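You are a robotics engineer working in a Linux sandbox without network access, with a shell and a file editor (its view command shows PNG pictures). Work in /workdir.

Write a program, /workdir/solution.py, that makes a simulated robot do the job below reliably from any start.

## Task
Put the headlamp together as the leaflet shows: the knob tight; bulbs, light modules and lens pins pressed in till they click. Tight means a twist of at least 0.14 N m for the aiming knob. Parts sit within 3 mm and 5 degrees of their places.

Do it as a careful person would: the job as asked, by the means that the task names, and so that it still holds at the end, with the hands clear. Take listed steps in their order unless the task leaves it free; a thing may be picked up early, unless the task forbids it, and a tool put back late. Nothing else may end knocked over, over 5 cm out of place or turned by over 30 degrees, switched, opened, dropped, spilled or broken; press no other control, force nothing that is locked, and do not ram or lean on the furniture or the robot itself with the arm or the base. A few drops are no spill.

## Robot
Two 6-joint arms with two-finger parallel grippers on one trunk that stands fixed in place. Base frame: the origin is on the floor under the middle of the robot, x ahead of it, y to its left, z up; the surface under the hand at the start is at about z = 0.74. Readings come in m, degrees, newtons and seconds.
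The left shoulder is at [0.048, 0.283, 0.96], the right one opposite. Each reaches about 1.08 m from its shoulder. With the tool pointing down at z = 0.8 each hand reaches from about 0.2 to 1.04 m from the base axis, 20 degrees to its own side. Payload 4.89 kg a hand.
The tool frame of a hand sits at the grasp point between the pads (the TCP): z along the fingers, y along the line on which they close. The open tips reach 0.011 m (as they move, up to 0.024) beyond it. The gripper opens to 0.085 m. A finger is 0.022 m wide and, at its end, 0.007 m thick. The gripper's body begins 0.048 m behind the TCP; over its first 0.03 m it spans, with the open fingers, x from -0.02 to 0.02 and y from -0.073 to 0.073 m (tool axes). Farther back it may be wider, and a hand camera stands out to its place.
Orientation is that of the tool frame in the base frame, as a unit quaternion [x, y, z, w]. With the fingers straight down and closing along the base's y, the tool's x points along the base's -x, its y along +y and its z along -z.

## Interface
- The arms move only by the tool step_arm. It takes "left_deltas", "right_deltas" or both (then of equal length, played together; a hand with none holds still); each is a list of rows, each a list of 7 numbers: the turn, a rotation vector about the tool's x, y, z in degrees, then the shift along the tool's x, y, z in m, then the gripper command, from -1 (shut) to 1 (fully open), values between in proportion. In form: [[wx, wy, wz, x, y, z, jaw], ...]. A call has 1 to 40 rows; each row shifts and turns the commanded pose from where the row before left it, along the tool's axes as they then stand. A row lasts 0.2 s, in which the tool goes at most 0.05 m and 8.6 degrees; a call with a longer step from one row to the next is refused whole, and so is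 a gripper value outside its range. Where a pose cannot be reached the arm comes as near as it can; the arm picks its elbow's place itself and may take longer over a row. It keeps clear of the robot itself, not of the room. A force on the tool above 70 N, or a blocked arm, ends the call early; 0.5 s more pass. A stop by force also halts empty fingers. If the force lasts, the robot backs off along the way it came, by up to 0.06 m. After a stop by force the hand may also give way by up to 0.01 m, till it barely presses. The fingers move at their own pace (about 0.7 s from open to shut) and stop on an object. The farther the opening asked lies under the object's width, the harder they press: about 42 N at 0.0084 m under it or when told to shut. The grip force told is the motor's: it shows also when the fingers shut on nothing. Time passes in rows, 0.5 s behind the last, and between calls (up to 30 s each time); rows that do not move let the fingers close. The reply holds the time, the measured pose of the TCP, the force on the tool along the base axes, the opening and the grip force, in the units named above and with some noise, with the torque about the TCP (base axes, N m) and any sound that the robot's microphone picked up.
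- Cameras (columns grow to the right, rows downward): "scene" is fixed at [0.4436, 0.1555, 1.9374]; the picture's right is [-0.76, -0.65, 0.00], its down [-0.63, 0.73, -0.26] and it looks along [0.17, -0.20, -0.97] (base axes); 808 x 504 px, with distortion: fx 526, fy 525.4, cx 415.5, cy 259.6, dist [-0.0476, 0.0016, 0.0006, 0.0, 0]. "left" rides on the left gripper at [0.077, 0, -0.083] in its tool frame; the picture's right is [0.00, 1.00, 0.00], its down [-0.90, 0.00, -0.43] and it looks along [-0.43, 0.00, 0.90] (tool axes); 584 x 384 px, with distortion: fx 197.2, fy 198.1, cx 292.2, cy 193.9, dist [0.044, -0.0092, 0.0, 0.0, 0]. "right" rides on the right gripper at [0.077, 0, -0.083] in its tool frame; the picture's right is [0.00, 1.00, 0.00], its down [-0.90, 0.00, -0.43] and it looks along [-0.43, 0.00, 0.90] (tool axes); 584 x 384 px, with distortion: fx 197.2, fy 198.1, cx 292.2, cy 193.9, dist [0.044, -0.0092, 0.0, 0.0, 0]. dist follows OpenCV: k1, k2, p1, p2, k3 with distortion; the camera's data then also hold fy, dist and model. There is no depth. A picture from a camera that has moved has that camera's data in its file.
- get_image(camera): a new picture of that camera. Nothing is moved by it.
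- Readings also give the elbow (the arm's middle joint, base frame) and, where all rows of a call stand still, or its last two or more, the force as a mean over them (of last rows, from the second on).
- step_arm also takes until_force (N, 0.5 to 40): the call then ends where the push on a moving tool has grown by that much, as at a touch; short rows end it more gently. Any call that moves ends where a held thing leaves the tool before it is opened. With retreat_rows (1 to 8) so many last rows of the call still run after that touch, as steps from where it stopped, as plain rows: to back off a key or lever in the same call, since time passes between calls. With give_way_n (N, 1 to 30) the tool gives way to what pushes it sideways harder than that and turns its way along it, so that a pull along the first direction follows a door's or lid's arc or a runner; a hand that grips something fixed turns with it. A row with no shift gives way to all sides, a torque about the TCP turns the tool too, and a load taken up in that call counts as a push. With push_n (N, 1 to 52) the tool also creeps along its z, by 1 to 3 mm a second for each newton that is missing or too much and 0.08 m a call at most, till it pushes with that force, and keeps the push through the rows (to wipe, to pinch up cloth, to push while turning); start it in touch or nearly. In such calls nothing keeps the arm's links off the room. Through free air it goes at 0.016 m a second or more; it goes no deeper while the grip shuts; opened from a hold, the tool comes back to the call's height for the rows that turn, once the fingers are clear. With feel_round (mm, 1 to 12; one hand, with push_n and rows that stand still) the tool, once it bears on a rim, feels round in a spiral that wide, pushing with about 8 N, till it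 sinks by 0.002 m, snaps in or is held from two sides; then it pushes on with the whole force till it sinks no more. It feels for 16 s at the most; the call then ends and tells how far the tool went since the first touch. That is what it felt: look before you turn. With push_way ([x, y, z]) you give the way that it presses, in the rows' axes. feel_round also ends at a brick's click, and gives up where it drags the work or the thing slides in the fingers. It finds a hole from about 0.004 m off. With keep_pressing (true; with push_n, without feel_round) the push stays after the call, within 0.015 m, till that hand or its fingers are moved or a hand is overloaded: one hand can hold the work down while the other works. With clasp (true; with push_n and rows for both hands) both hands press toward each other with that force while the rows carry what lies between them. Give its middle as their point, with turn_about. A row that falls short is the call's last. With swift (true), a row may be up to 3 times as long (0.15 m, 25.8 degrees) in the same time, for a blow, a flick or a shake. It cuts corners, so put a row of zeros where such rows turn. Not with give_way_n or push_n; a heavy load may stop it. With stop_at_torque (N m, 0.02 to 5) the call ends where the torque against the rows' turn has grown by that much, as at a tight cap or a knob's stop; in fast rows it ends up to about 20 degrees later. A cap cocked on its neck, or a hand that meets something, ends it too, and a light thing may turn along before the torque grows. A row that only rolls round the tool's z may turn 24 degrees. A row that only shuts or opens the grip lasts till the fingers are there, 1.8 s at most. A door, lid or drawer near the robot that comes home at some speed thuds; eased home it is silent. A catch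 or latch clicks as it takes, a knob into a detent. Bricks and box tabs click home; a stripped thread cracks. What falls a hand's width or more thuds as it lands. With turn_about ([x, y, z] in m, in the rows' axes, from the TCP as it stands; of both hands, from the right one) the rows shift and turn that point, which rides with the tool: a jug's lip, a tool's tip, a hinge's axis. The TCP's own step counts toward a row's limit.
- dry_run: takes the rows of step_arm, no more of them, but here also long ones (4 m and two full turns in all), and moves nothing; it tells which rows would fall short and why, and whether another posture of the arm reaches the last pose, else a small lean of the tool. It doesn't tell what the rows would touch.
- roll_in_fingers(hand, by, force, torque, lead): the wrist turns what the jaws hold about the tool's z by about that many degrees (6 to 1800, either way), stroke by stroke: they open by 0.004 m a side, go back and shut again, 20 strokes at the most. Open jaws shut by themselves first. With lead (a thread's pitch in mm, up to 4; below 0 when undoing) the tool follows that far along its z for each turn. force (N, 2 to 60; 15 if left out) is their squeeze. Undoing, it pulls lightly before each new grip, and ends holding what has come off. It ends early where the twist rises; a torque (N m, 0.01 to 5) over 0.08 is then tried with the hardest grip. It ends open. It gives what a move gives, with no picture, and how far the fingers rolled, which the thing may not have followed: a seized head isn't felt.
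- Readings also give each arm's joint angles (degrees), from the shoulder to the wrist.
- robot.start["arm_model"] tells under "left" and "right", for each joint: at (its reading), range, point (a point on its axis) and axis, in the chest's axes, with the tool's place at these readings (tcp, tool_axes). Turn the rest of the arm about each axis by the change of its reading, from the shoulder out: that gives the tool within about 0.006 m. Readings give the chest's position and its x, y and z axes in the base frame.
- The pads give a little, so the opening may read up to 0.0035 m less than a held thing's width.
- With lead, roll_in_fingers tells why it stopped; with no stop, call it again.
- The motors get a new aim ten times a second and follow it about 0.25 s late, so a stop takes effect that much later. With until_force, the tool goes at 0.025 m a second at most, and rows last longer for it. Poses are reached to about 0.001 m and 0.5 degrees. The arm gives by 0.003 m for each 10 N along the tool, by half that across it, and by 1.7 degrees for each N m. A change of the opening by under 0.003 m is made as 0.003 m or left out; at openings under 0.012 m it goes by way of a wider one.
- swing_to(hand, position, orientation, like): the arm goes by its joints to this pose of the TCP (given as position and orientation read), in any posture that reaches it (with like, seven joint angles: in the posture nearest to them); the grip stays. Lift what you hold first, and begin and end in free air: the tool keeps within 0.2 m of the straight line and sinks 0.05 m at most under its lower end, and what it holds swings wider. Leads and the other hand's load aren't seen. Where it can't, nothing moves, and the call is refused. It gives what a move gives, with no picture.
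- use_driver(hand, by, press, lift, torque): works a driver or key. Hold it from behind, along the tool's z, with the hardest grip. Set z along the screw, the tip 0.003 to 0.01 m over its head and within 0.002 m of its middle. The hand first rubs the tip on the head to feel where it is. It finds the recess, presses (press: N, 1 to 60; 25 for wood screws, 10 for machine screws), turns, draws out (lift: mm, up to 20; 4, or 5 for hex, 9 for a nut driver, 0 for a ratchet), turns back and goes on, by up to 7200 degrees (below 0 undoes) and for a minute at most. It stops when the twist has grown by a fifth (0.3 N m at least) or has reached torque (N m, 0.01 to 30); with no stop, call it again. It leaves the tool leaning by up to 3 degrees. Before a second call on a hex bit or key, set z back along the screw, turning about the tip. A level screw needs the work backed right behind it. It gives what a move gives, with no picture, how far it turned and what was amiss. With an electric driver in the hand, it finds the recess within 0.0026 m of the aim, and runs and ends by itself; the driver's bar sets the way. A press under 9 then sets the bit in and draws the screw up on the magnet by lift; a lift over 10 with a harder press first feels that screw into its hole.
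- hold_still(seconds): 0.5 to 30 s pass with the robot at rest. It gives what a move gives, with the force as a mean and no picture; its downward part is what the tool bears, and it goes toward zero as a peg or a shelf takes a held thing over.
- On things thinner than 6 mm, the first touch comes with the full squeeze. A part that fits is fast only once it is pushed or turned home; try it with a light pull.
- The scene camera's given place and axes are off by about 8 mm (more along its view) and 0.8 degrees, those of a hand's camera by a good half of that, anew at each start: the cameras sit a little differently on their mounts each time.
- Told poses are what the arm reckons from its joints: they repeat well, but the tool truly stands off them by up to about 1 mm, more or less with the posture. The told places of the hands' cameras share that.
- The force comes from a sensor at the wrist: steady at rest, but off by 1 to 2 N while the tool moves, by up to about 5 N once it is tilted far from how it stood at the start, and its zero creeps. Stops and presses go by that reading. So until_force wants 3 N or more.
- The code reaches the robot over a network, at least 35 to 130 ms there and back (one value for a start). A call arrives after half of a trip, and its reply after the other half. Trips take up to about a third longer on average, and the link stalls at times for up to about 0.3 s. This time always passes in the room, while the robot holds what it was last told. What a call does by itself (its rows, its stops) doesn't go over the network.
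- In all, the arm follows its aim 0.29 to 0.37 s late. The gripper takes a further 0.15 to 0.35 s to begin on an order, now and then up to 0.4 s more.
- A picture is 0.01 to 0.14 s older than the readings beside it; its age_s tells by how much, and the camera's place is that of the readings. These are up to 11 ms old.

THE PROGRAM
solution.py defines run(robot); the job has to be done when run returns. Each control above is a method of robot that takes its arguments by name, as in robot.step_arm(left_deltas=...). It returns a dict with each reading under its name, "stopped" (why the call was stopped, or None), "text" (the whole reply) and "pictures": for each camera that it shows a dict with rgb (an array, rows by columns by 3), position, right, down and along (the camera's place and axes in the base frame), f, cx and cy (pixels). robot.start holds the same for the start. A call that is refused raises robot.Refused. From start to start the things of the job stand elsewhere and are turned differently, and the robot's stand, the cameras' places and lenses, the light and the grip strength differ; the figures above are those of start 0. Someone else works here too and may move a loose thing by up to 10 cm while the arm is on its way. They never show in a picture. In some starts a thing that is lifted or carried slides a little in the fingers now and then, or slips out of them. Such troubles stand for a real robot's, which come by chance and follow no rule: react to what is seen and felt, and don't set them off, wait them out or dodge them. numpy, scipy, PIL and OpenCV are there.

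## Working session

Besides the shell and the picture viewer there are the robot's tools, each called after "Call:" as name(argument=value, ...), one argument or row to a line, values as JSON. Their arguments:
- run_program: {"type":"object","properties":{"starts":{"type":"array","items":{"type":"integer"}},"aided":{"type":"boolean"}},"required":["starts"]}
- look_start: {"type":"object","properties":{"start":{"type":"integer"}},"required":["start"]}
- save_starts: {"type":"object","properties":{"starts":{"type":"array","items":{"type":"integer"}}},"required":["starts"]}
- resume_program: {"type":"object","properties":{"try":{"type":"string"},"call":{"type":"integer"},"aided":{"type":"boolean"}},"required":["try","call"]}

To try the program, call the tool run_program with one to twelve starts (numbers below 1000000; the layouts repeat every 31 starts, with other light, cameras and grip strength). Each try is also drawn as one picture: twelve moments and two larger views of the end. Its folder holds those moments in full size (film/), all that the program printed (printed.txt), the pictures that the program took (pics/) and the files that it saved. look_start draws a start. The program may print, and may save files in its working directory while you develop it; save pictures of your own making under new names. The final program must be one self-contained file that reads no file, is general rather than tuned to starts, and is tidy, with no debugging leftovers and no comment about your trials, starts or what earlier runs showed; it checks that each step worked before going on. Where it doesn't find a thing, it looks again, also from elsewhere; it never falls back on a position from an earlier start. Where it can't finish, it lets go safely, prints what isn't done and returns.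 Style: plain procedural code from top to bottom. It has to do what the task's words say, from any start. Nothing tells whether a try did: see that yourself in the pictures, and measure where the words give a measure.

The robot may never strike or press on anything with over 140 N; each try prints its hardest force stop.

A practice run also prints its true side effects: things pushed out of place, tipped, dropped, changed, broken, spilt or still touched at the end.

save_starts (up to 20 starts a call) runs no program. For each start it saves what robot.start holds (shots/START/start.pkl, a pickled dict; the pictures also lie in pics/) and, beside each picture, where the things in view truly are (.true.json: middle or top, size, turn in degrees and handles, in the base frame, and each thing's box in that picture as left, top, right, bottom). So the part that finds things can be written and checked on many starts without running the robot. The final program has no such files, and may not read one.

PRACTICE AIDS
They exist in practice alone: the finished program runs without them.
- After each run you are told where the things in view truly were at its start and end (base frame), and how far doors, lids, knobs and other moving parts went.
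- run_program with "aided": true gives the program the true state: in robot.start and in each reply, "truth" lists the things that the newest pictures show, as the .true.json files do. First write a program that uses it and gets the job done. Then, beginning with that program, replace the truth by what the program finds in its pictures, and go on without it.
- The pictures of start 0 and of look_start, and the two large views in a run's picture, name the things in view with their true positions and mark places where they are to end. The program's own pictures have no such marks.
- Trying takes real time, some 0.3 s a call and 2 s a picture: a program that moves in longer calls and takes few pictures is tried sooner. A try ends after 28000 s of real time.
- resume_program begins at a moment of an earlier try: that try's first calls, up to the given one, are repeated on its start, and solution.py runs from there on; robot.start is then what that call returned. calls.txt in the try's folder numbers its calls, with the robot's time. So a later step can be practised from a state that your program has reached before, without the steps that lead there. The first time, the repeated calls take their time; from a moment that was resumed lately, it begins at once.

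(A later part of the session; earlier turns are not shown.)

Call:
run_program(
  starts=[22,10,11,16,18,19],
  aided=true,
)

```text
start 22: the program ran to its end; ended at 1987 s after 976 calls; force stops 0; side effects: beam amber on the floor; picture: runs/021_start22/film.png
truly, at the start (base frame, m): reflector bowl middle [0.973, 0.365, 0.758], turned -155.0 degrees; reflector bowl middle [0.961, 0.456, 0.758], turned -21.0 degrees; reflector bowl middle [0.796, 0.505, 0.758], turned 65.0 degrees; projector lens middle [0.702, 0.23, 0.766], turned -6.0 degrees; amber cover middle [0.601, 0.103, 0.758], turned 105.0 degrees; headlamp mask middle [0.682, 0.108, 0.757], turned -89.0 degrees; polished headlamp lens middle [0.85, -0.32, 0.769], turned -87.0 degrees; white bulb middle [0.609, 0.29, 0.748], turned 157.0 degrees; white bulb middle [0.844, 0.234, 0.748], turned 35.0 degrees; amber bulb middle [0.958, 0.242, 0.748], turned 110.0 degrees; running light module middle [0.727, -0.06, 0.747], turned 158.0 degrees; running light module middle [0.924, -0.125, 0.747], turned -38.0 degrees; running light module middle [0.612, -0.274, 0.747], turned 2.0 degrees; running light module middle [0.611, -0.201, 0.747], turned 4.0 degrees; lens pin middle [0.801, -0.135, 0.748], turned 56.0 degrees; lens pin middle [0.717, -0.356, 0.748], turned -19.0 degrees
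truly, at the end (base frame, m): reflector bowl middle [0.872, 0.143, 0.786], turned -100.0 degrees; reflector bowl middle [0.872, -0.004, 0.786], turned 11.0 degrees; reflector bowl middle [0.872, 0.07, 0.786], turned 87.0 degrees; projector lens middle [0.872, 0.143, 0.811], turned -44.0 degrees; headlamp mask middle [0.686, 0.27, 0.761], turned -90.0 degrees; polished headlamp lens middle [0.655, 0.169, 0.772], turned 90.0 degrees; white bulb middle [0.872, 0.07, 0.776], turned 149.0 degrees; amber bulb middle [0.872, -0.004, 0.776], turned -152.0 degrees; running light module middle [0.819, 0.147, 0.79], turned 90.0 degrees; running light module middle [0.819, 0.095, 0.79], turned 90.0 degrees; running light module middle [0.819, 0.044, 0.79], turned 90.0 degrees; running light module middle [0.819, -0.008, 0.79], turned 89.0 degrees; lens pin middle [0.801, -0.135, 0.748], turned 56.0 degrees; lens pin middle [0.717, -0.356, 0.748], turned -19.0 degrees; lens pin middle [0.704, -0.402, 0.748], turned -93.0 degrees; lens pin middle [0.619, -0.049, 0.748], turned -85.0 degrees
[164] the white bulb slipped out of the fingers
[598] the bowl is not where it was
[719] the projector lens slipped out of the fingers
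n.py", line 1122, in find
    search(survey(*rounds.pop(0)), WHOLE_TABLE)
           ~~~~~~^^^^^^^^^^^^^^^^
  File "solution.py", line 1896, in survey
    if _L["s"] > 7: raise RuntimeError("too many surveys")
                    ^^^^^^^^^^^^^^^^^^^^^^^^^^^^^^^^^^^^^^
RuntimeError: too many surveys

calls 976 real 2264

start 10: the program ran to its end; ended at 1804 s after 877 calls; force stops 0; side effects: none; picture: runs/021_start10/film.png
truly, at the start (base frame, m): reflector bowl middle [0.611, 0.547, 0.758], turned 20.0 degrees; reflector bowl middle [0.75, 0.28, 0.759], turned 136.0 degrees; reflector bowl middle [0.821, 0.518, 0.76], turned -153.0 degrees; projector lens middle [0.824, 0.38, 0.753], turned 150.0 degrees; amber cover middle [0.585, 0.09, 0.767], turned 101.0 degrees; headlamp mask middle [0.537, 0.085, 0.756], turned -79.0 degrees; polished headlamp lens middle [0.765, -0.242, 0.766], turned -12.0 degrees; white bulb middle [0.463, 0.292, 0.748], turned -164.0 degrees; white bulb middle [0.819, 0.12, 0.748], turned 141.0 degrees; amber bulb middle [0.515, 0.255, 0.748], turned 160.0 degrees; running light module middle [0.563, -0.333, 0.747], turned -133.0 degrees; running light module middle [0.806, -0.02, 0.747], turned 134.0 degrees; running light module middle [0.49, -0.367, 0.747], turned 66.0 degrees; running light module middle [0.77, -0.05, 0.759], turned 90.0 degrees; lens pin middle [0.669, -0.093, 0.748], turned -9.0 degrees; lens pin middle [0.83, -0.09, 0.748], turned 6.0 degrees
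truly, at the end (base frame, m): reflector bowl middle [0.722, 0.12, 0.786], turned 87.0 degrees; projector lens middle [0.722, 0.193, 0.811], turned -133.0 degrees; amber cover middle [0.722, 0.045, 0.805], turned 46.0 degrees; headlamp mask middle [0.706, 0.12, 0.808], turned -90.0 degrees; polished headlamp lens middle [0.705, 0.12, 0.816], turned -90.0 degrees; white bulb middle [0.722, 0.12, 0.776], turned 92.0 degrees; running light module middle [0.669, 0.198, 0.79], turned 90.0 degrees; running light module middle [0.669, 0.042, 0.79], turned 90.0 degrees; running light module middle [0.669, 0.146, 0.79], turned 90.0 degrees; running light module middle [0.669, 0.094, 0.79], turned -90.0 degrees; lens pin middle [0.781, 0.05, 0.803], turned -12.0 degrees; lens pin middle [0.781, 0.19, 0.803], turned -80.0 degrees; lens pin middle [0.629, 0.19, 0.803], turned 56.0 degrees; lens pin middle [0.629, 0.05, 0.803], turned 122.0 degrees; aiming knob middle [0.705, -0.026, 0.8], turned 72.0 degrees; yellow coating block middle [0.52, -0.725, 0.758], turned -78.0 degrees
[877] the headlamp is put together
calls 877 real 2128

start 11: the program ran to its end; ended at 2619 s after 908 calls; force stops 0; side effects: none; picture: runs/021_start11/film.png
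truly, at the start (base frame, m): reflector bowl middle [0.656, 0.467, 0.76], turned -177.0 degrees; reflector bowl middle [0.873, 0.028, 0.758], turned -1.0 degrees; reflector bowl middle [0.759, 0.465, 0.758], turned -100.0 degrees; projector lens middle [0.563, 0.115, 0.772], turned 90.0 degrees; amber cover middle [0.642, 0.223, 0.766], turned 94.0 degrees; headlamp mask middle [0.58, 0.02, 0.757], turned -90.0 degrees; polished headlamp lens middle [0.754, -0.29, 0.77], turned -90.0 degrees; white bulb middle [0.857, 0.426, 0.748], turned -152.0 degrees; white bulb middle [0.843, 0.359, 0.748], turned 99.0 degrees; amber bulb middle [0.878, 0.229, 0.748], turned 150.0 degrees; running light module middle [0.849, -0.084, 0.747], turned 98.0 degrees; running light module middle [0.512, -0.186, 0.747], turned 174.0 degrees; running light module middle [0.543, -0.481, 0.747], turned -51.0 degrees; running light module middle [0.677, -0.448, 0.747], turned 91.0 degrees; lens pin middle [0.509, -0.316, 0.748], turned -94.0 degrees; lens pin middle [0.506, -0.235, 0.748], turned 2.0 degrees
truly, at the end (base frame, m): reflector bowl middle [0.656, 0.467, 0.76], turned -177.0 degrees; reflector bowl middle [0.771, 0.094, 0.786], turned 65.0 degrees; reflector bowl middle [0.772, 0.019, 0.786], turned -106.0 degrees; projector lens middle [0.587, 0.346, 0.771], turned 100.0 degrees; amber cover middle [0.642, 0.223, 0.766], turned 94.0 degrees; headlamp mask middle [0.596, 0.02, 0.756], turned -90.0 degrees; polished headlamp lens middle [0.754, -0.29, 0.77], turned -90.0 degrees; white bulb middle [0.772, 0.02, 0.776], turned 101.0 degrees; white bulb middle [0.772, 0.094, 0.776], turned -150.0 degrees; amber bulb middle [0.772, -0.054, 0.776], turned -101.0 degrees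; running light module middle [0.719, -0.058, 0.79], turned 90.0 degrees; running light module middle [0.719, 0.098, 0.79], turned 90.0 degrees; running light module middle [0.719, 0.047, 0.79], turned 91.0 degrees; running light module middle [0.719, -0.006, 0.79], turned 90.0 degrees; lens pin middle [0.509, -0.316, 0.748], turned -94.0 degrees; lens pin middle [0.506, -0.235, 0.748], turned 2.0 degrees
[562] the fingers shut to 0 mm, not on the bowl
[573] the fingers met something 10 mm over the bowl
[643] the bowl is not where it was
[668] the fingers shut to 0 mm, not on the bowl
[714] the fingers shut to 0 mm, not on the bowl
[743] the bowl is not where it was
[860] the bowl cannot be taken where it lies
[886] the bowl cannot be taken where it lies
[891] the bowl cannot be taken where it lies
[895] the bowl cannot be taken where it lies
[899] the bowl cannot be taken where it lies
[903] the bowl cannot be taken where it lies
[907] the bowl cannot be taken where it lies
[907] the bowl has failed too often
[908] bowl, projector lens, amber cover, mask, clear lens, lens pi
calls 908 real 3588

start 16: the program ran to its end; ended at 1980 s after 977 calls; force stops 0; side effects: none; picture: runs/021_start16/film.png
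truly, at the start (base frame, m): reflector bowl middle [0.706, 0.525, 0.758], turned 170.0 degrees; reflector bowl middle [0.628, 0.562, 0.76], turned -10.0 degrees; reflector bowl middle [0.711, 0.32, 0.76], turned 49.0 degrees; projector lens middle [0.459, 0.263, 0.763], turned -166.0 degrees; amber cover middle [0.509, 0.419, 0.766], turned 64.0 degrees; headlamp mask middle [0.43, 0.12, 0.756], turned -90.0 degrees; polished headlamp lens middle [0.662, -0.273, 0.765], turned -117.0 degrees; white bulb middle [0.373, 0.387, 0.748], turned 159.0 degrees; white bulb middle [0.51, 0.545, 0.748], turned 111.0 degrees; amber bulb middle [0.559, 0.58, 0.748], turned 145.0 degrees; running light module middle [0.703, -0.02, 0.747], turned -116.0 degrees; running light module middle [0.511, 0.013, 0.747], turned 144.0 degrees; running light module middle [0.499, -0.028, 0.747], turned -34.0 degrees; running light module middle [0.412, -0.328, 0.747], turned -127.0 degrees; lens pin middle [0.486, -0.094, 0.748], turned 101.0 degrees; lens pin middle [0.492, -0.281, 0.748], turned 83.0 degrees
truly, at the end (base frame, m): reflector bowl middle [0.622, 0.121, 0.786], turned 66.0 degrees; projector lens middle [0.622, 0.194, 0.811], turned 159.0 degrees; amber cover middle [0.622, 0.045, 0.805], turned -25.0 degrees; headlamp mask middle [0.605, 0.12, 0.808], turned -90.0 degrees; polished headlamp lens middle [0.605, 0.12, 0.816], turned -90.0 degrees; white bulb middle [0.622, 0.12, 0.776], turned -102.0 degrees; running light module middle [0.569, 0.198, 0.79], turned -90.0 degrees; running light module middle [0.569, 0.042, 0.79], turned -90.0 degrees; running light module middle [0.569, 0.094, 0.79], turned -90.0 degrees; running light module middle [0.569, 0.146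, 0.79], turned -90.0 degrees; lens pin middle [0.681, 0.19, 0.803], turned 31.0 degrees; lens pin middle [0.529, 0.05, 0.803], turned 10.0 degrees; lens pin middle [0.529, 0.19, 0.803], turned 167.0 degrees; lens pin middle [0.681, 0.05, 0.803], turned 121.0 degrees; aiming knob middle [0.605, -0.026, 0.8], turned 7.0 degrees; yellow coating block middle [0.42, -0.725, 0.758], turned -78.0 degrees
[894] the lens pin slipped out of the fingers
[977] the headlamp is put together
calls 977 real 2296

start 18: the program ran to its end; ended at 1966 s after 861 calls; force stops 0; side effects: none; picture: runs/021_start18/film.png
truly, at the start (base frame, m): reflector bowl middle [0.794, 0.512, 0.758], turned 106.0 degrees; reflector bowl middle [0.924, 0.337, 0.758], turned -132.0 degrees; reflector bowl middle [0.92, 0.19, 0.758], turned 5.0 degrees; projector lens middle [0.687, 0.384, 0.771], turned -31.0 degrees; amber cover middle [0.607, 0.053, 0.767], turned -28.0 degrees; headlamp mask middle [0.624, 0.075, 0.756], turned -90.0 degrees; polished headlamp lens middle [0.869, -0.303, 0.765], turned -12.0 degrees; white bulb middle [0.861, 0.241, 0.748], turned -69.0 degrees; white bulb middle [0.704, 0.178, 0.749], turned -59.0 degrees; amber bulb middle [0.949, 0.489, 0.748], turned -137.0 degrees; running light module middle [0.946, -0.07, 0.747], turned -67.0 degrees; running light module middle [0.862, -0.067, 0.755], turned -91.0 degrees; running light module middle [0.746, -0.07, 0.755], turned -111.0 degrees; running light module middle [0.703, -0.135, 0.747], turned 126.0 degrees; lens pin middle [0.564, -0.211, 0.748], turned 59.0 degrees; lens pin middle [0.583, -0.42, 0.748], turned -158.0 degrees
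truly, at the end (base frame, m): reflector bowl middle [0.822, 0.07, 0.786], turned -123.0 degrees; projector lens middle [0.822, 0.144, 0.811], turned 157.0 degrees; amber cover middle [0.822, -0.005, 0.805], turned -108.0 degrees; headlamp mask middle [0.805, 0.07, 0.808], turned -90.0 degrees; polished headlamp lens middle [0.804, 0.069, 0.816], turned -90.0 degrees; white bulb middle [0.822, 0.07, 0.776], turned -7.0 degrees; running light module middle [0.769, 0.044, 0.79], turned -91.0 degrees; running light module middle [0.769, -0.008, 0.79], turned 90.0 degrees; running light module middle [0.769, 0.096, 0.79], turned 90.0 degrees; running light module middle [0.769, 0.148, 0.791], turned 90.0 degrees; lens pin middle [0.729, 0.0, 0.803], turned 57.0 degrees; lens pin middle [0.881, 0.14, 0.803], turned 104.0 degrees; lens pin middle [0.881, 0.0, 0.803], turned 0.0 degrees; lens pin middle [0.729, 0.14, 0.803], turned 147.0 degrees; aiming knob middle [0.805, -0.076, 0.8], turned -5.0 degrees; yellow coating block middle [0.62, -0.775, 0.758], turned -78.0 degrees
[312] the fingers met something 12 mm over the light module
[861] the headlamp is put together
calls 861 real 2328

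start 19: the program ran to its end; ended at 1820 s after 922 calls; force stops 0; side effects: none; picture: runs/021_start19/film.png
truly, at the start (base frame, m): reflector bowl middle [0.92, -0.125, 0.758], turned -40.0 degrees; reflector bowl middle [0.927, -0.37, 0.758], turned -27.0 degrees; reflector bowl middle [0.827, -0.353, 0.77], turned -136.0 degrees; projector lens middle [0.886, -0.224, 0.771], turned -58.0 degrees; amber cover middle [1.013, -0.186, 0.748], turned -67.0 degrees; headlamp mask middle [0.532, -0.354, 0.756], turned -137.0 degrees; polished headlamp lens middle [0.432, -0.806, 0.765], turned 44.0 degrees; white bulb middle [0.838, -0.445, 0.749], turned 111.0 degrees; white bulb middle [0.764, -0.554, 0.748], turned -152.0 degrees; amber bulb middle [0.853, -0.064, 0.748], turned 61.0 degrees; running light module middle [0.469, -0.591, 0.747], turned -43.0 degrees; running light module middle [0.501, -0.652, 0.747], turned -138.0 degrees; running light module middle [0.158, -0.704, 0.747], turned -131.0 degrees; running light module middle [0.682, -0.67, 0.747], turned -125.0 degrees; lens pin middle [0.268, -0.752, 0.748], turned 108.0 degrees; lens pin middle [0.254, -0.539, 0.748], turned -49.0 degrees
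truly, at the end (base frame, m): reflector bowl middle [0.666, -0.496, 0.786], turned -72.0 degrees; projector lens middle [0.718, -0.444, 0.811], turned -62.0 degrees; amber cover middle [0.614, -0.548, 0.805], turned -168.0 degrees; headlamp mask middle [0.655, -0.485, 0.808], turned -135.0 degrees; polished headlamp lens middle [0.654, -0.484, 0.816], turned 45.0 degrees; white bulb middle [0.666, -0.496, 0.776], turned -75.0 degrees; white bulb middle [0.719, -0.444, 0.776], turned -56.0 degrees; running light module middle [0.611, -0.477, 0.79], turned -135.0 degrees; running light module middle [0.574, -0.514, 0.79], turned -135.0 degrees; running light module middle [0.647, -0.44, 0.79], turned -135.0 degrees; running light module middle [0.684, -0.403, 0.79], turned -135.0 degrees; lens pin middle [0.65, -0.381, 0.803], turned -170.0 degrees; lens pin middle [0.758, -0.489, 0.803], turned -11.0 degrees; lens pin middle [0.659, -0.588, 0.804], turned 10.0 degrees; lens pin middle [0.551, -0.48, 0.803], turned -149.0 degrees; aiming knob middle [0.551, -0.587, 0.8], turned 8.0 degrees
[551] the projector lens slipped out of the fingers
[678] the clear lens slipped out of the fingers
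[922] the headlamp is put together
calls 922 real 2102
```

```bash
cd /workdir; grep -n "do_step\|PRINT\|amber cover#" runs/021_start22/trace.txt | grep -v "< do_step" | cut -c1-150 | head -50
```

```text
56:        amber cover#12 [-255.5   33.    17.6] t25 y168 s0.68 <err [-1.5 -0.1 -1.1] tilt 27>
63:  34   88.3  260 > do_step knob [   0. -147.   60.]
130:  83  355.0  521 > do_step white bulb [17. 74. 36.]
203: 128  431.1  596 > do_step white bulb [17.  0. 36.]
263: 164  495.7  671  PRINT white bulb: the white bulb slipped out of the fingers
436: 269  660.2  846 > do_step amber bulb [ 17. -74.  36.]
542: 333  767.7  971 > do_step light module [-36.   78.   50.5]
653: 402  886.7 1101 > do_step light module [-36.   26.   50.5]
730: 451  974.0 1192 > do_step light module [-36.  -26.   50.5]
844: 523 1134.9 1378 > do_step light module [-36.  -78.   50.5]
953: 590 1268.9 1523 > do_step bowl [17. 74. 46.]
968: 598 1286.9 1541  PRINT bowl: the bowl is not where it was
1065: 651 1366.5 1632 > do_step bowl [17.  0. 46.]
1113: 677 1407.9 1678 > do_step bowl [ 17. -74.  46.]
1162: 704 1451.8 1725 > do_step projector lens [17. 74. 71.]
1190: 719 1479.1 1756  PRINT projector lens: the projector lens slipped out of the fingers
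1280: 768 1552.6 1846 > do_step amber cover [ 17.  -74.   65.5]
1285: 772 1557.6 1852  > review amber cover#12 [-255.5   33.    17.6] t25 y168 s0.68 <err [-537.5    8.5  748.9] tilt 180>
1288:        amber cover#12 None s0.68 
1289: 772 1557.6 1852  < review amber cover#12 None s0.68 
1294: 776 1562.2 1857  > review amber cover#12 None s0.68 
1297:        amber cover#12 None s0.68 
1298: 776 1562.2 1858  < review amber cover#12 None s0.68 
1326:        amber cover#12 None s0.68 
1360:        amber cover#12 None s0.68 
1394:        amber cover#12 None s0.68 
1408:        amber cover#12 None s0.68 
1448: 874 1769.5 2053  > review amber cover#12 None s0.68 
1451:        amber cover#12 None s0.68 
1452: 874 1769.5 2053  < review amber cover#12 None s0.68 
1480:        amber cover#12 None s0.68 
1514:        amber cover#12 None s0.68 
1548:        amber cover#12 None s0.68 
1603: 976 1986.9 2264  > review amber cover#12 None s0.68 
1606:        amber cover#12 None s0.68 
1607: 976 1986.9 2264  < review amber cover#12 None s0.68 
1613:    do_step(steps[0][0], pose(steps[0][1]))
1618:  File "solution.py", line 1749, in do_step
```

View /workdir/runs/021_start22/film.png

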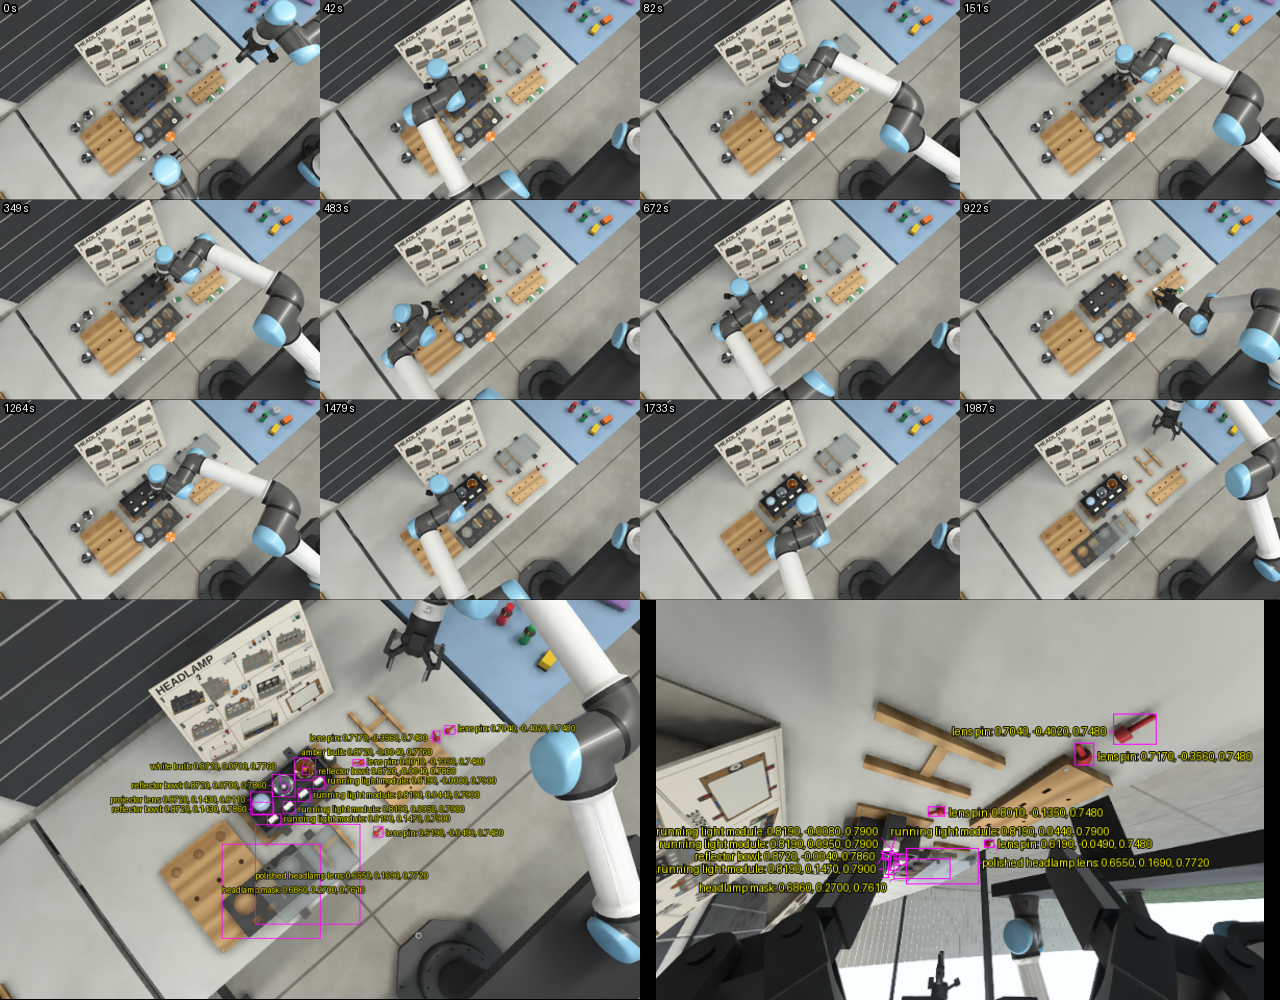

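```bash
cd /workdir && wc -l src/*.py && ls runs | tail -20
```

```text
  219 src/10_shapes.py
   73 src/20_arm.py
  126 src/25_room.py
  165 src/30_motion.py
  165 src/40_views.py
   63 src/42_fit.py
  194 src/43_find.py
  150 src/45_look.py
  307 src/50_plan.py
  312 src/60_skills.py
   32 src/90_main.py
 1806 total
019_start18
019_start19
019_start22
019_start24
019_start3
019_start30
019_start5
019_start9
020_start14
020_start22
020_start3
020_start5
020_start6
020_start9
021_start10
021_start11
021_start16
021_start18
021_start19
021_start22
```

```bash
cd /workdir && cat src/10_shapes.py
```

```text
"""Assembles the headlamp as its leaflet shows.

Lengths are in mm and angles in degrees. Poses are 4x4 matrices in the bench frame: its origin lies on
the table under the middle of the housing, x points away from the robot, y to the left and z up.
"""
import contextlib
import functools

import cv2
import numpy as np
from scipy.spatial.transform import Rotation

UP = np.array([0.0, 0.0, 1.0])
S = {}  # what the program knows: robot, readings, calibration of each arm, the loose things


# ---------------------------------------------------------------- poses

def pose(p=(0, 0, 0), R=np.eye(3)):
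    p, R = np.asarray(p, float), np.asarray(R, float)
    T = np.zeros(np.broadcast_shapes(p.shape[:-1], R.shape[:-2]) + (4, 4))
    T[..., :3, :3], T[..., :3, 3], T[..., 3, 3] = R, p, 1
    return T


def turn(axis, angle):
    """Rotation matrices about the axis "x", "y" or "z"."""
    i = "xyz".index(axis)
    j, k = (i + 1) % 3, (i + 2) % 3
    a = np.radians(angle)
    R = np.zeros(np.shape(a) + (3, 3))
    R[..., i, i], R[..., j, j], R[..., k, k] = 1, np.cos(a), np.cos(a)
    R[..., j, k], R[..., k, j] = -np.sin(a), np.sin(a)
    return R


def twist(vector):
    return Rotation.from_rotvec(vector, degrees=True).as_matrix()


def angle_of(R):
    return np.degrees(np.arccos(np.clip((np.trace(R, axis1=-2, axis2=-1) - 1) / 2, -1, 1)))


def inverse(T):
    R = np.swapaxes(T[..., :3, :3], -1, -2)
    return pose(-(R @ T[..., :3, 3:])[..., 0], R)


def carry(T, points):
    return points @ np.swapaxes(T[..., :3, :3], -1, -2) + (T[..., None, :3, 3] if np.ndim(points) > 1 else T[..., :3, 3])


def shifted(T, by):
    return pose(T[..., :3, 3] + by, T[..., :3, :3])


def unit(v):
    return v / (np.linalg.norm(v, axis=-1, keepdims=True) + 1e-9)


def grid(*axes):
    return np.stack(np.meshgrid(*axes, indexing="ij"), -1).reshape(-1, len(axes)).astype(float)


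# ---------------------------------------------------------------- shapes of the fixtures and the parts

def box(x, y, z0, z1, length, width, colour):
    return "box", x, y, z0, z1, length / 2, width / 2, colour


def cone(x, y, z0, z1, bottom, top, colour):
    return "cone", x, y, z0, z1, bottom / 2, top / 2, colour


def rod(x, y, z0, z1, diameter, colour):
    return cone(x, y, z0, z1, diameter, diameter, colour)


def dome(x, y, z0, z1, diameter, colour):
    return "dome", x, y, z0, z1, diameter / 2, diameter / 2, colour


SOCKETS = [(17, 74), (17, 0), (17, -74)]
SLOTS = [(-36, 78), (-36, 26), (-36, -26), (-36, -78)]
EARS = [(76, 70), (76, -70), (-76, 70), (-76, -70)]
STUD = (0, -147)
BULB_HOLDERS = [(-60, y) for y in (215, 290, 365)]
BOWL_HOLDERS = [(30, y) for y in (215, 290, 365)]
MODULE_HOLDERS = [(-158, y) for y in (-220, -266, -312, -358)]
PIN_HOLDERS = [(-205, y) for y in (-220, -266, -312, -358)]
TABLE = (-274, 420, -600, 600)
WHOLE_TABLE = (-290, 300, -600, 600)

HOUSING = ([box(0, -13, 0, 8, 140, 293, "wood"), box(0, 0, 8, 67, 120, 244, "dark"), box(0, -141, 8, 50, 32, 38, "dark"),
            box(0, 0, 8, 29, 138, 49, "clamp"), rod(*STUD, 50, 61.5, 5.5, "metal")]
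           + [box(x, y, 45.5, 61, 32, 23.6, "dark") for x, y in EARS]
           + [box(0, 0, 36.5, 67, 108, 232, "hole")]
           + [rod(x, y, 45.5, 61, 6.5, "hole") for x, y in EARS]
           + [rod(x, y, 28, 36.5, 26.8, "hole") for x, y in SOCKETS]
           + [rod(x, y, 15, 28, 12.3, "hole") for x, y in SOCKETS]
           + [box(x, y, 25, 36.5, 6.5, 12.4, "hole") for x, y in SLOTS])
LEFT_BOARD = ([box(-75, 290, 0, 18, 280, 220, "wood")]
              + [rod(x, y, 5, 18, 13, "hole") for x, y in BULB_HOLDERS]
              + [rod(x, y, 12, 18, 28, "hole") for x, y in BOWL_HOLDERS])
RIGHT_BOARD = ([box(-180, -300, 0, 16, 96, 220, "wood")]
               + [box(x, y, 5, 16, 7.3, 13.3, "hole") for x, y in MODULE_HOLDERS]
               + [rod(x, y, 3, 16, 6.5, "hole") for x, y in PIN_HOLDERS])
LENS_RAILS = [box(0, -325 + y, 0, 14, 142, 12, "wood") for y in (-40, 40)] + [box(0, -325, 0, 6, 16, 80, "wood")]
MASK_RAILS = [box(-175, y, 0, 14, 104, 12, "wood") for y in (-37, 37)] + [box(-177, 0, 0, 6, 16, 74, "wood")]
FIXTURES = [HOUSING, LEFT_BOARD, RIGHT_BOARD, LENS_RAILS]


def bulb(colour):
    return [rod(0, 0, -20, -8, 12, "metal"), rod(0, 0, -8, -2, 18, "black"), cone(0, 0, -2, 16, 13.4, 13.3, colour),
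            cone(0, 0, 16, 19.7, 13.3, 6.5, colour)]


PARTS = {
    "leaflet": [box(0, 0, -1, 1, 302, 416, "paper")],
    "mask": ([box(0, 0, -2.5, 2.5, 118, 242, "dark")] + [rod(x, y, -5, 2.5, 59.4, "hole") for x, y in SOCKETS]
             + [box(x, y, -5, 2.5, 15.4, 27.4, "hole") for x, y in SLOTS]),
    "clear lens": [box(0, 0, -16.5, 16.5, 128, 252, "clear")] + [box(x, y, -16.5, -10.5, 24, 24, "dark") for x, y in EARS],
    "amber cover": [rod(0, 0, -7.5, -1.5, 51, "amber"), rod(0, 0, -1.5, 7.5, 58, "amber")],
    "projector lens": [rod(0, 0, -13, -7, 51, "dark"), rod(0, 0, -7, 0, 58, "dark"), dome(0, 0, 0, 13, 46.5, "blue")],
    "light module": [box(0, 0, -24, -14, 6, 12, "gold"), box(0, 0, -14, 12, 14, 26, "green"), box(0, 0, 12, 24, 14, 26, "white")],
    "lens pin": [rod(0, 0, -15.5, 5.5, 6, "red"), rod(0, 0, 5.5, 15.5, 16, "red")],
    "amber bulb": bulb("amber"),
    "bowl": [rod(0, 0, -18, -10, 26, "metal"), cone(0, 0, -10, 9, 26, 58, "metal"), rod(0, 0, 9, 18, 58, "metal"),
             rod(0, 0, -20, -10, 20, "hole"), cone(0, 0, -10, 9, 20, 52.7, "hole"), rod(0, 0, 9, 18, 52.7, "hole")],
    "white bulb": bulb("glass"),
    "knob": [rod(0, 0, -10, -4, 16, "white"), rod(0, 0, -4, 10, 26, "white"), rod(0, 0, -10, 10, 6.3, "hole")]}
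PLATES = ("leaflet", "mask", "clear lens")
COVERS = ("amber cover", "projector lens")
BULBS = ("white bulb", "amber bulb")
CLICKING = BULBS + ("light module", "lens pin")
ROUND = COVERS + BULBS + ("bowl", "lens pin", "knob")


def turned(axis, *angles):
    return [turn(axis, angle) for angle in angles]


# How each part can rest on a flat top, apart from its heading.
RESTS = {"mask": turned("x", 0, 7, -7), "clear lens": turned("x", 0, 5, -5), "amber cover": turned("y", 0, -25, 180),
         "projector lens": turned("y", 0, -25, -160), "bowl": turned("y", 0, -57, 180),
         "light module": turned("y", -90, 180) + turned("x", 90), "lens pin": turned("y", -90, -76, 180),
         "amber bulb": turned("y", -96, -74), "white bulb": turned("y", -96, -74), "knob": turned("y", 0, -90, 180)}

# Where each part stands upright in a holder, and where it belongs in the end.
HOLDERS = {"bowl": [(x, y, 30) for x, y in BOWL_HOLDERS], "light module": [(x, y, 30) for x, y in MODULE_HOLDERS],
           "lens pin": [(x, y, 19) for x, y in PIN_HOLDERS], **{kind: [(x, y, 26) for x, y in BULB_HOLDERS] for kind in BULBS}}
STEPS = ([("knob", (*STUD, 60))]
         + [(kind, (x, y, 36)) for kind, (x, y) in zip(("white bulb", "white bulb", "amber bulb"), SOCKETS)]
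         + [("light module", (x, y, 50.5)) for x, y in SLOTS] + [("bowl", (x, y, 46)) for x, y in SOCKETS]
         + [("projector lens", (*SOCKETS[0], 71)), ("amber cover", (*SOCKETS[2], 65.5))]
         + [("mask", (0, 0, 69.5)), ("clear lens", (0, 0, 77))] + [("lens pin", (x, y, 63)) for x, y in EARS])


def depth(shape, points):
    """Signed distance from the shape's surface, below zero inside."""
    d = np.full(points.shape[:-1], 1e3)
    for form, x, y, z0, z1, a, b, colour in shape:
        X, Y, Z = points[..., 0] - x, points[..., 1] - y, points[..., 2]
        if form == "box":
            e = np.maximum(abs(X) - a, abs(Y) - b)
        elif form == "dome":
            e = np.hypot(np.hypot(X, Y) * (z1 - z0) / a, Z - z0) - (z1 - z0)
        else:
            radius = a + (b - a) * np.clip((Z - z0) / (z1 - z0), 0, 1)
            e = (np.hypot(X, Y) - radius) * (z1 - z0) / np.hypot(z1 - z0, b - a)
        if colour == "hole":
            d = np.maximum(d, -np.maximum(e, np.maximum(z0 - Z, Z - z1 - 3)))
        else:
            d = np.minimum(d, np.maximum(e, np.maximum(z0 - Z, Z - z1)))
    return d


def outline(shape, eye, step):
    """Points on the edges and silhouettes that show from the eye, and their directions."""
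    points, ways = [], []

    def line(p, q):
        p, q = np.array(p, float), np.array(q, float)
        n = max(1, int(np.linalg.norm(q - p) / step))
        points.append(p + (np.arange(n)[:, None] + 0.5) / n * (q - p))
        ways.append(np.tile(unit(q - p), (n, 1)))

    for form, x, y, z0, z1, a, b, colour in shape:
        if form == "box":
            corners = [(x - a, y - b), (x + a, y - b), (x + a, y + b), (x - a, y + b)]
            for i in range(4):
                line((*corners[i - 1], z0), (*corners[i], z0))
                line((*corners[i - 1], z1), (*corners[i], z1))
                line((*corners[i], z0), (*corners[i], z1))
            continue
        for radius, z in ((a, z0), (b, z1))[:1 + (b >= a)]:
            t = np.linspace(0, 2 * np.pi, max(10, int(2 * np.pi * radius / step)), endpoint=False)
            points.append(np.c_[x + radius * np.cos(t), y + radius * np.sin(t), np.full_like(t, z)])
            ways.append(np.c_[-np.sin(t), np.cos(t), 0 * t])
        if form == "dome":
            size = np.array([a, a, z1 - z0])
            toward = (eye - [x, y, z0]) / size
            u, near = unit(np.cross(toward, UP + 1e-3)), 1 / (toward @ toward)
            ring = turn("z", np.linspace(0, 360, int(5 * a / step), endpoint=False))[:, :2, :2] @ np.array([u, np.cross(unit(toward), u)])
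            points.append([x, y, z0] + size * (near * toward + np.sqrt(max(1 - near, 0)) * ring[:, 0]))
            ways.append(unit(size * ring[:, 1]))
            continue
        cosine = (a + (b - a) * (eye[2] - z0) / (z1 - z0)) / (np.hypot(eye[0] - x, eye[1] - y) + 1e-6)
        if colour != "hole" and abs(cosine) < 1:
            for t in np.arctan2(eye[1] - y, eye[0] - x) + np.arccos(cosine) * np.array([-1, 1]):
                line((x + a * np.cos(t), y + a * np.sin(t), z0), (x + b * np.cos(t), y + b * np.sin(t), z1))
    points, ways = np.concatenate(points), np.concatenate(ways)
    steps = np.array([1.5, 3, 5, 8, 12, 17, 23, 30, 38, 47, 58, 70, 85])
    sight = points[:, None] + steps[:, None] * unit(eye - points)[:, None]
    seen = (abs(depth(shape, points)) < 0.3) & (depth(shape, sight).min(1) > -0.1)
    return points[seen], ways[seen]
```

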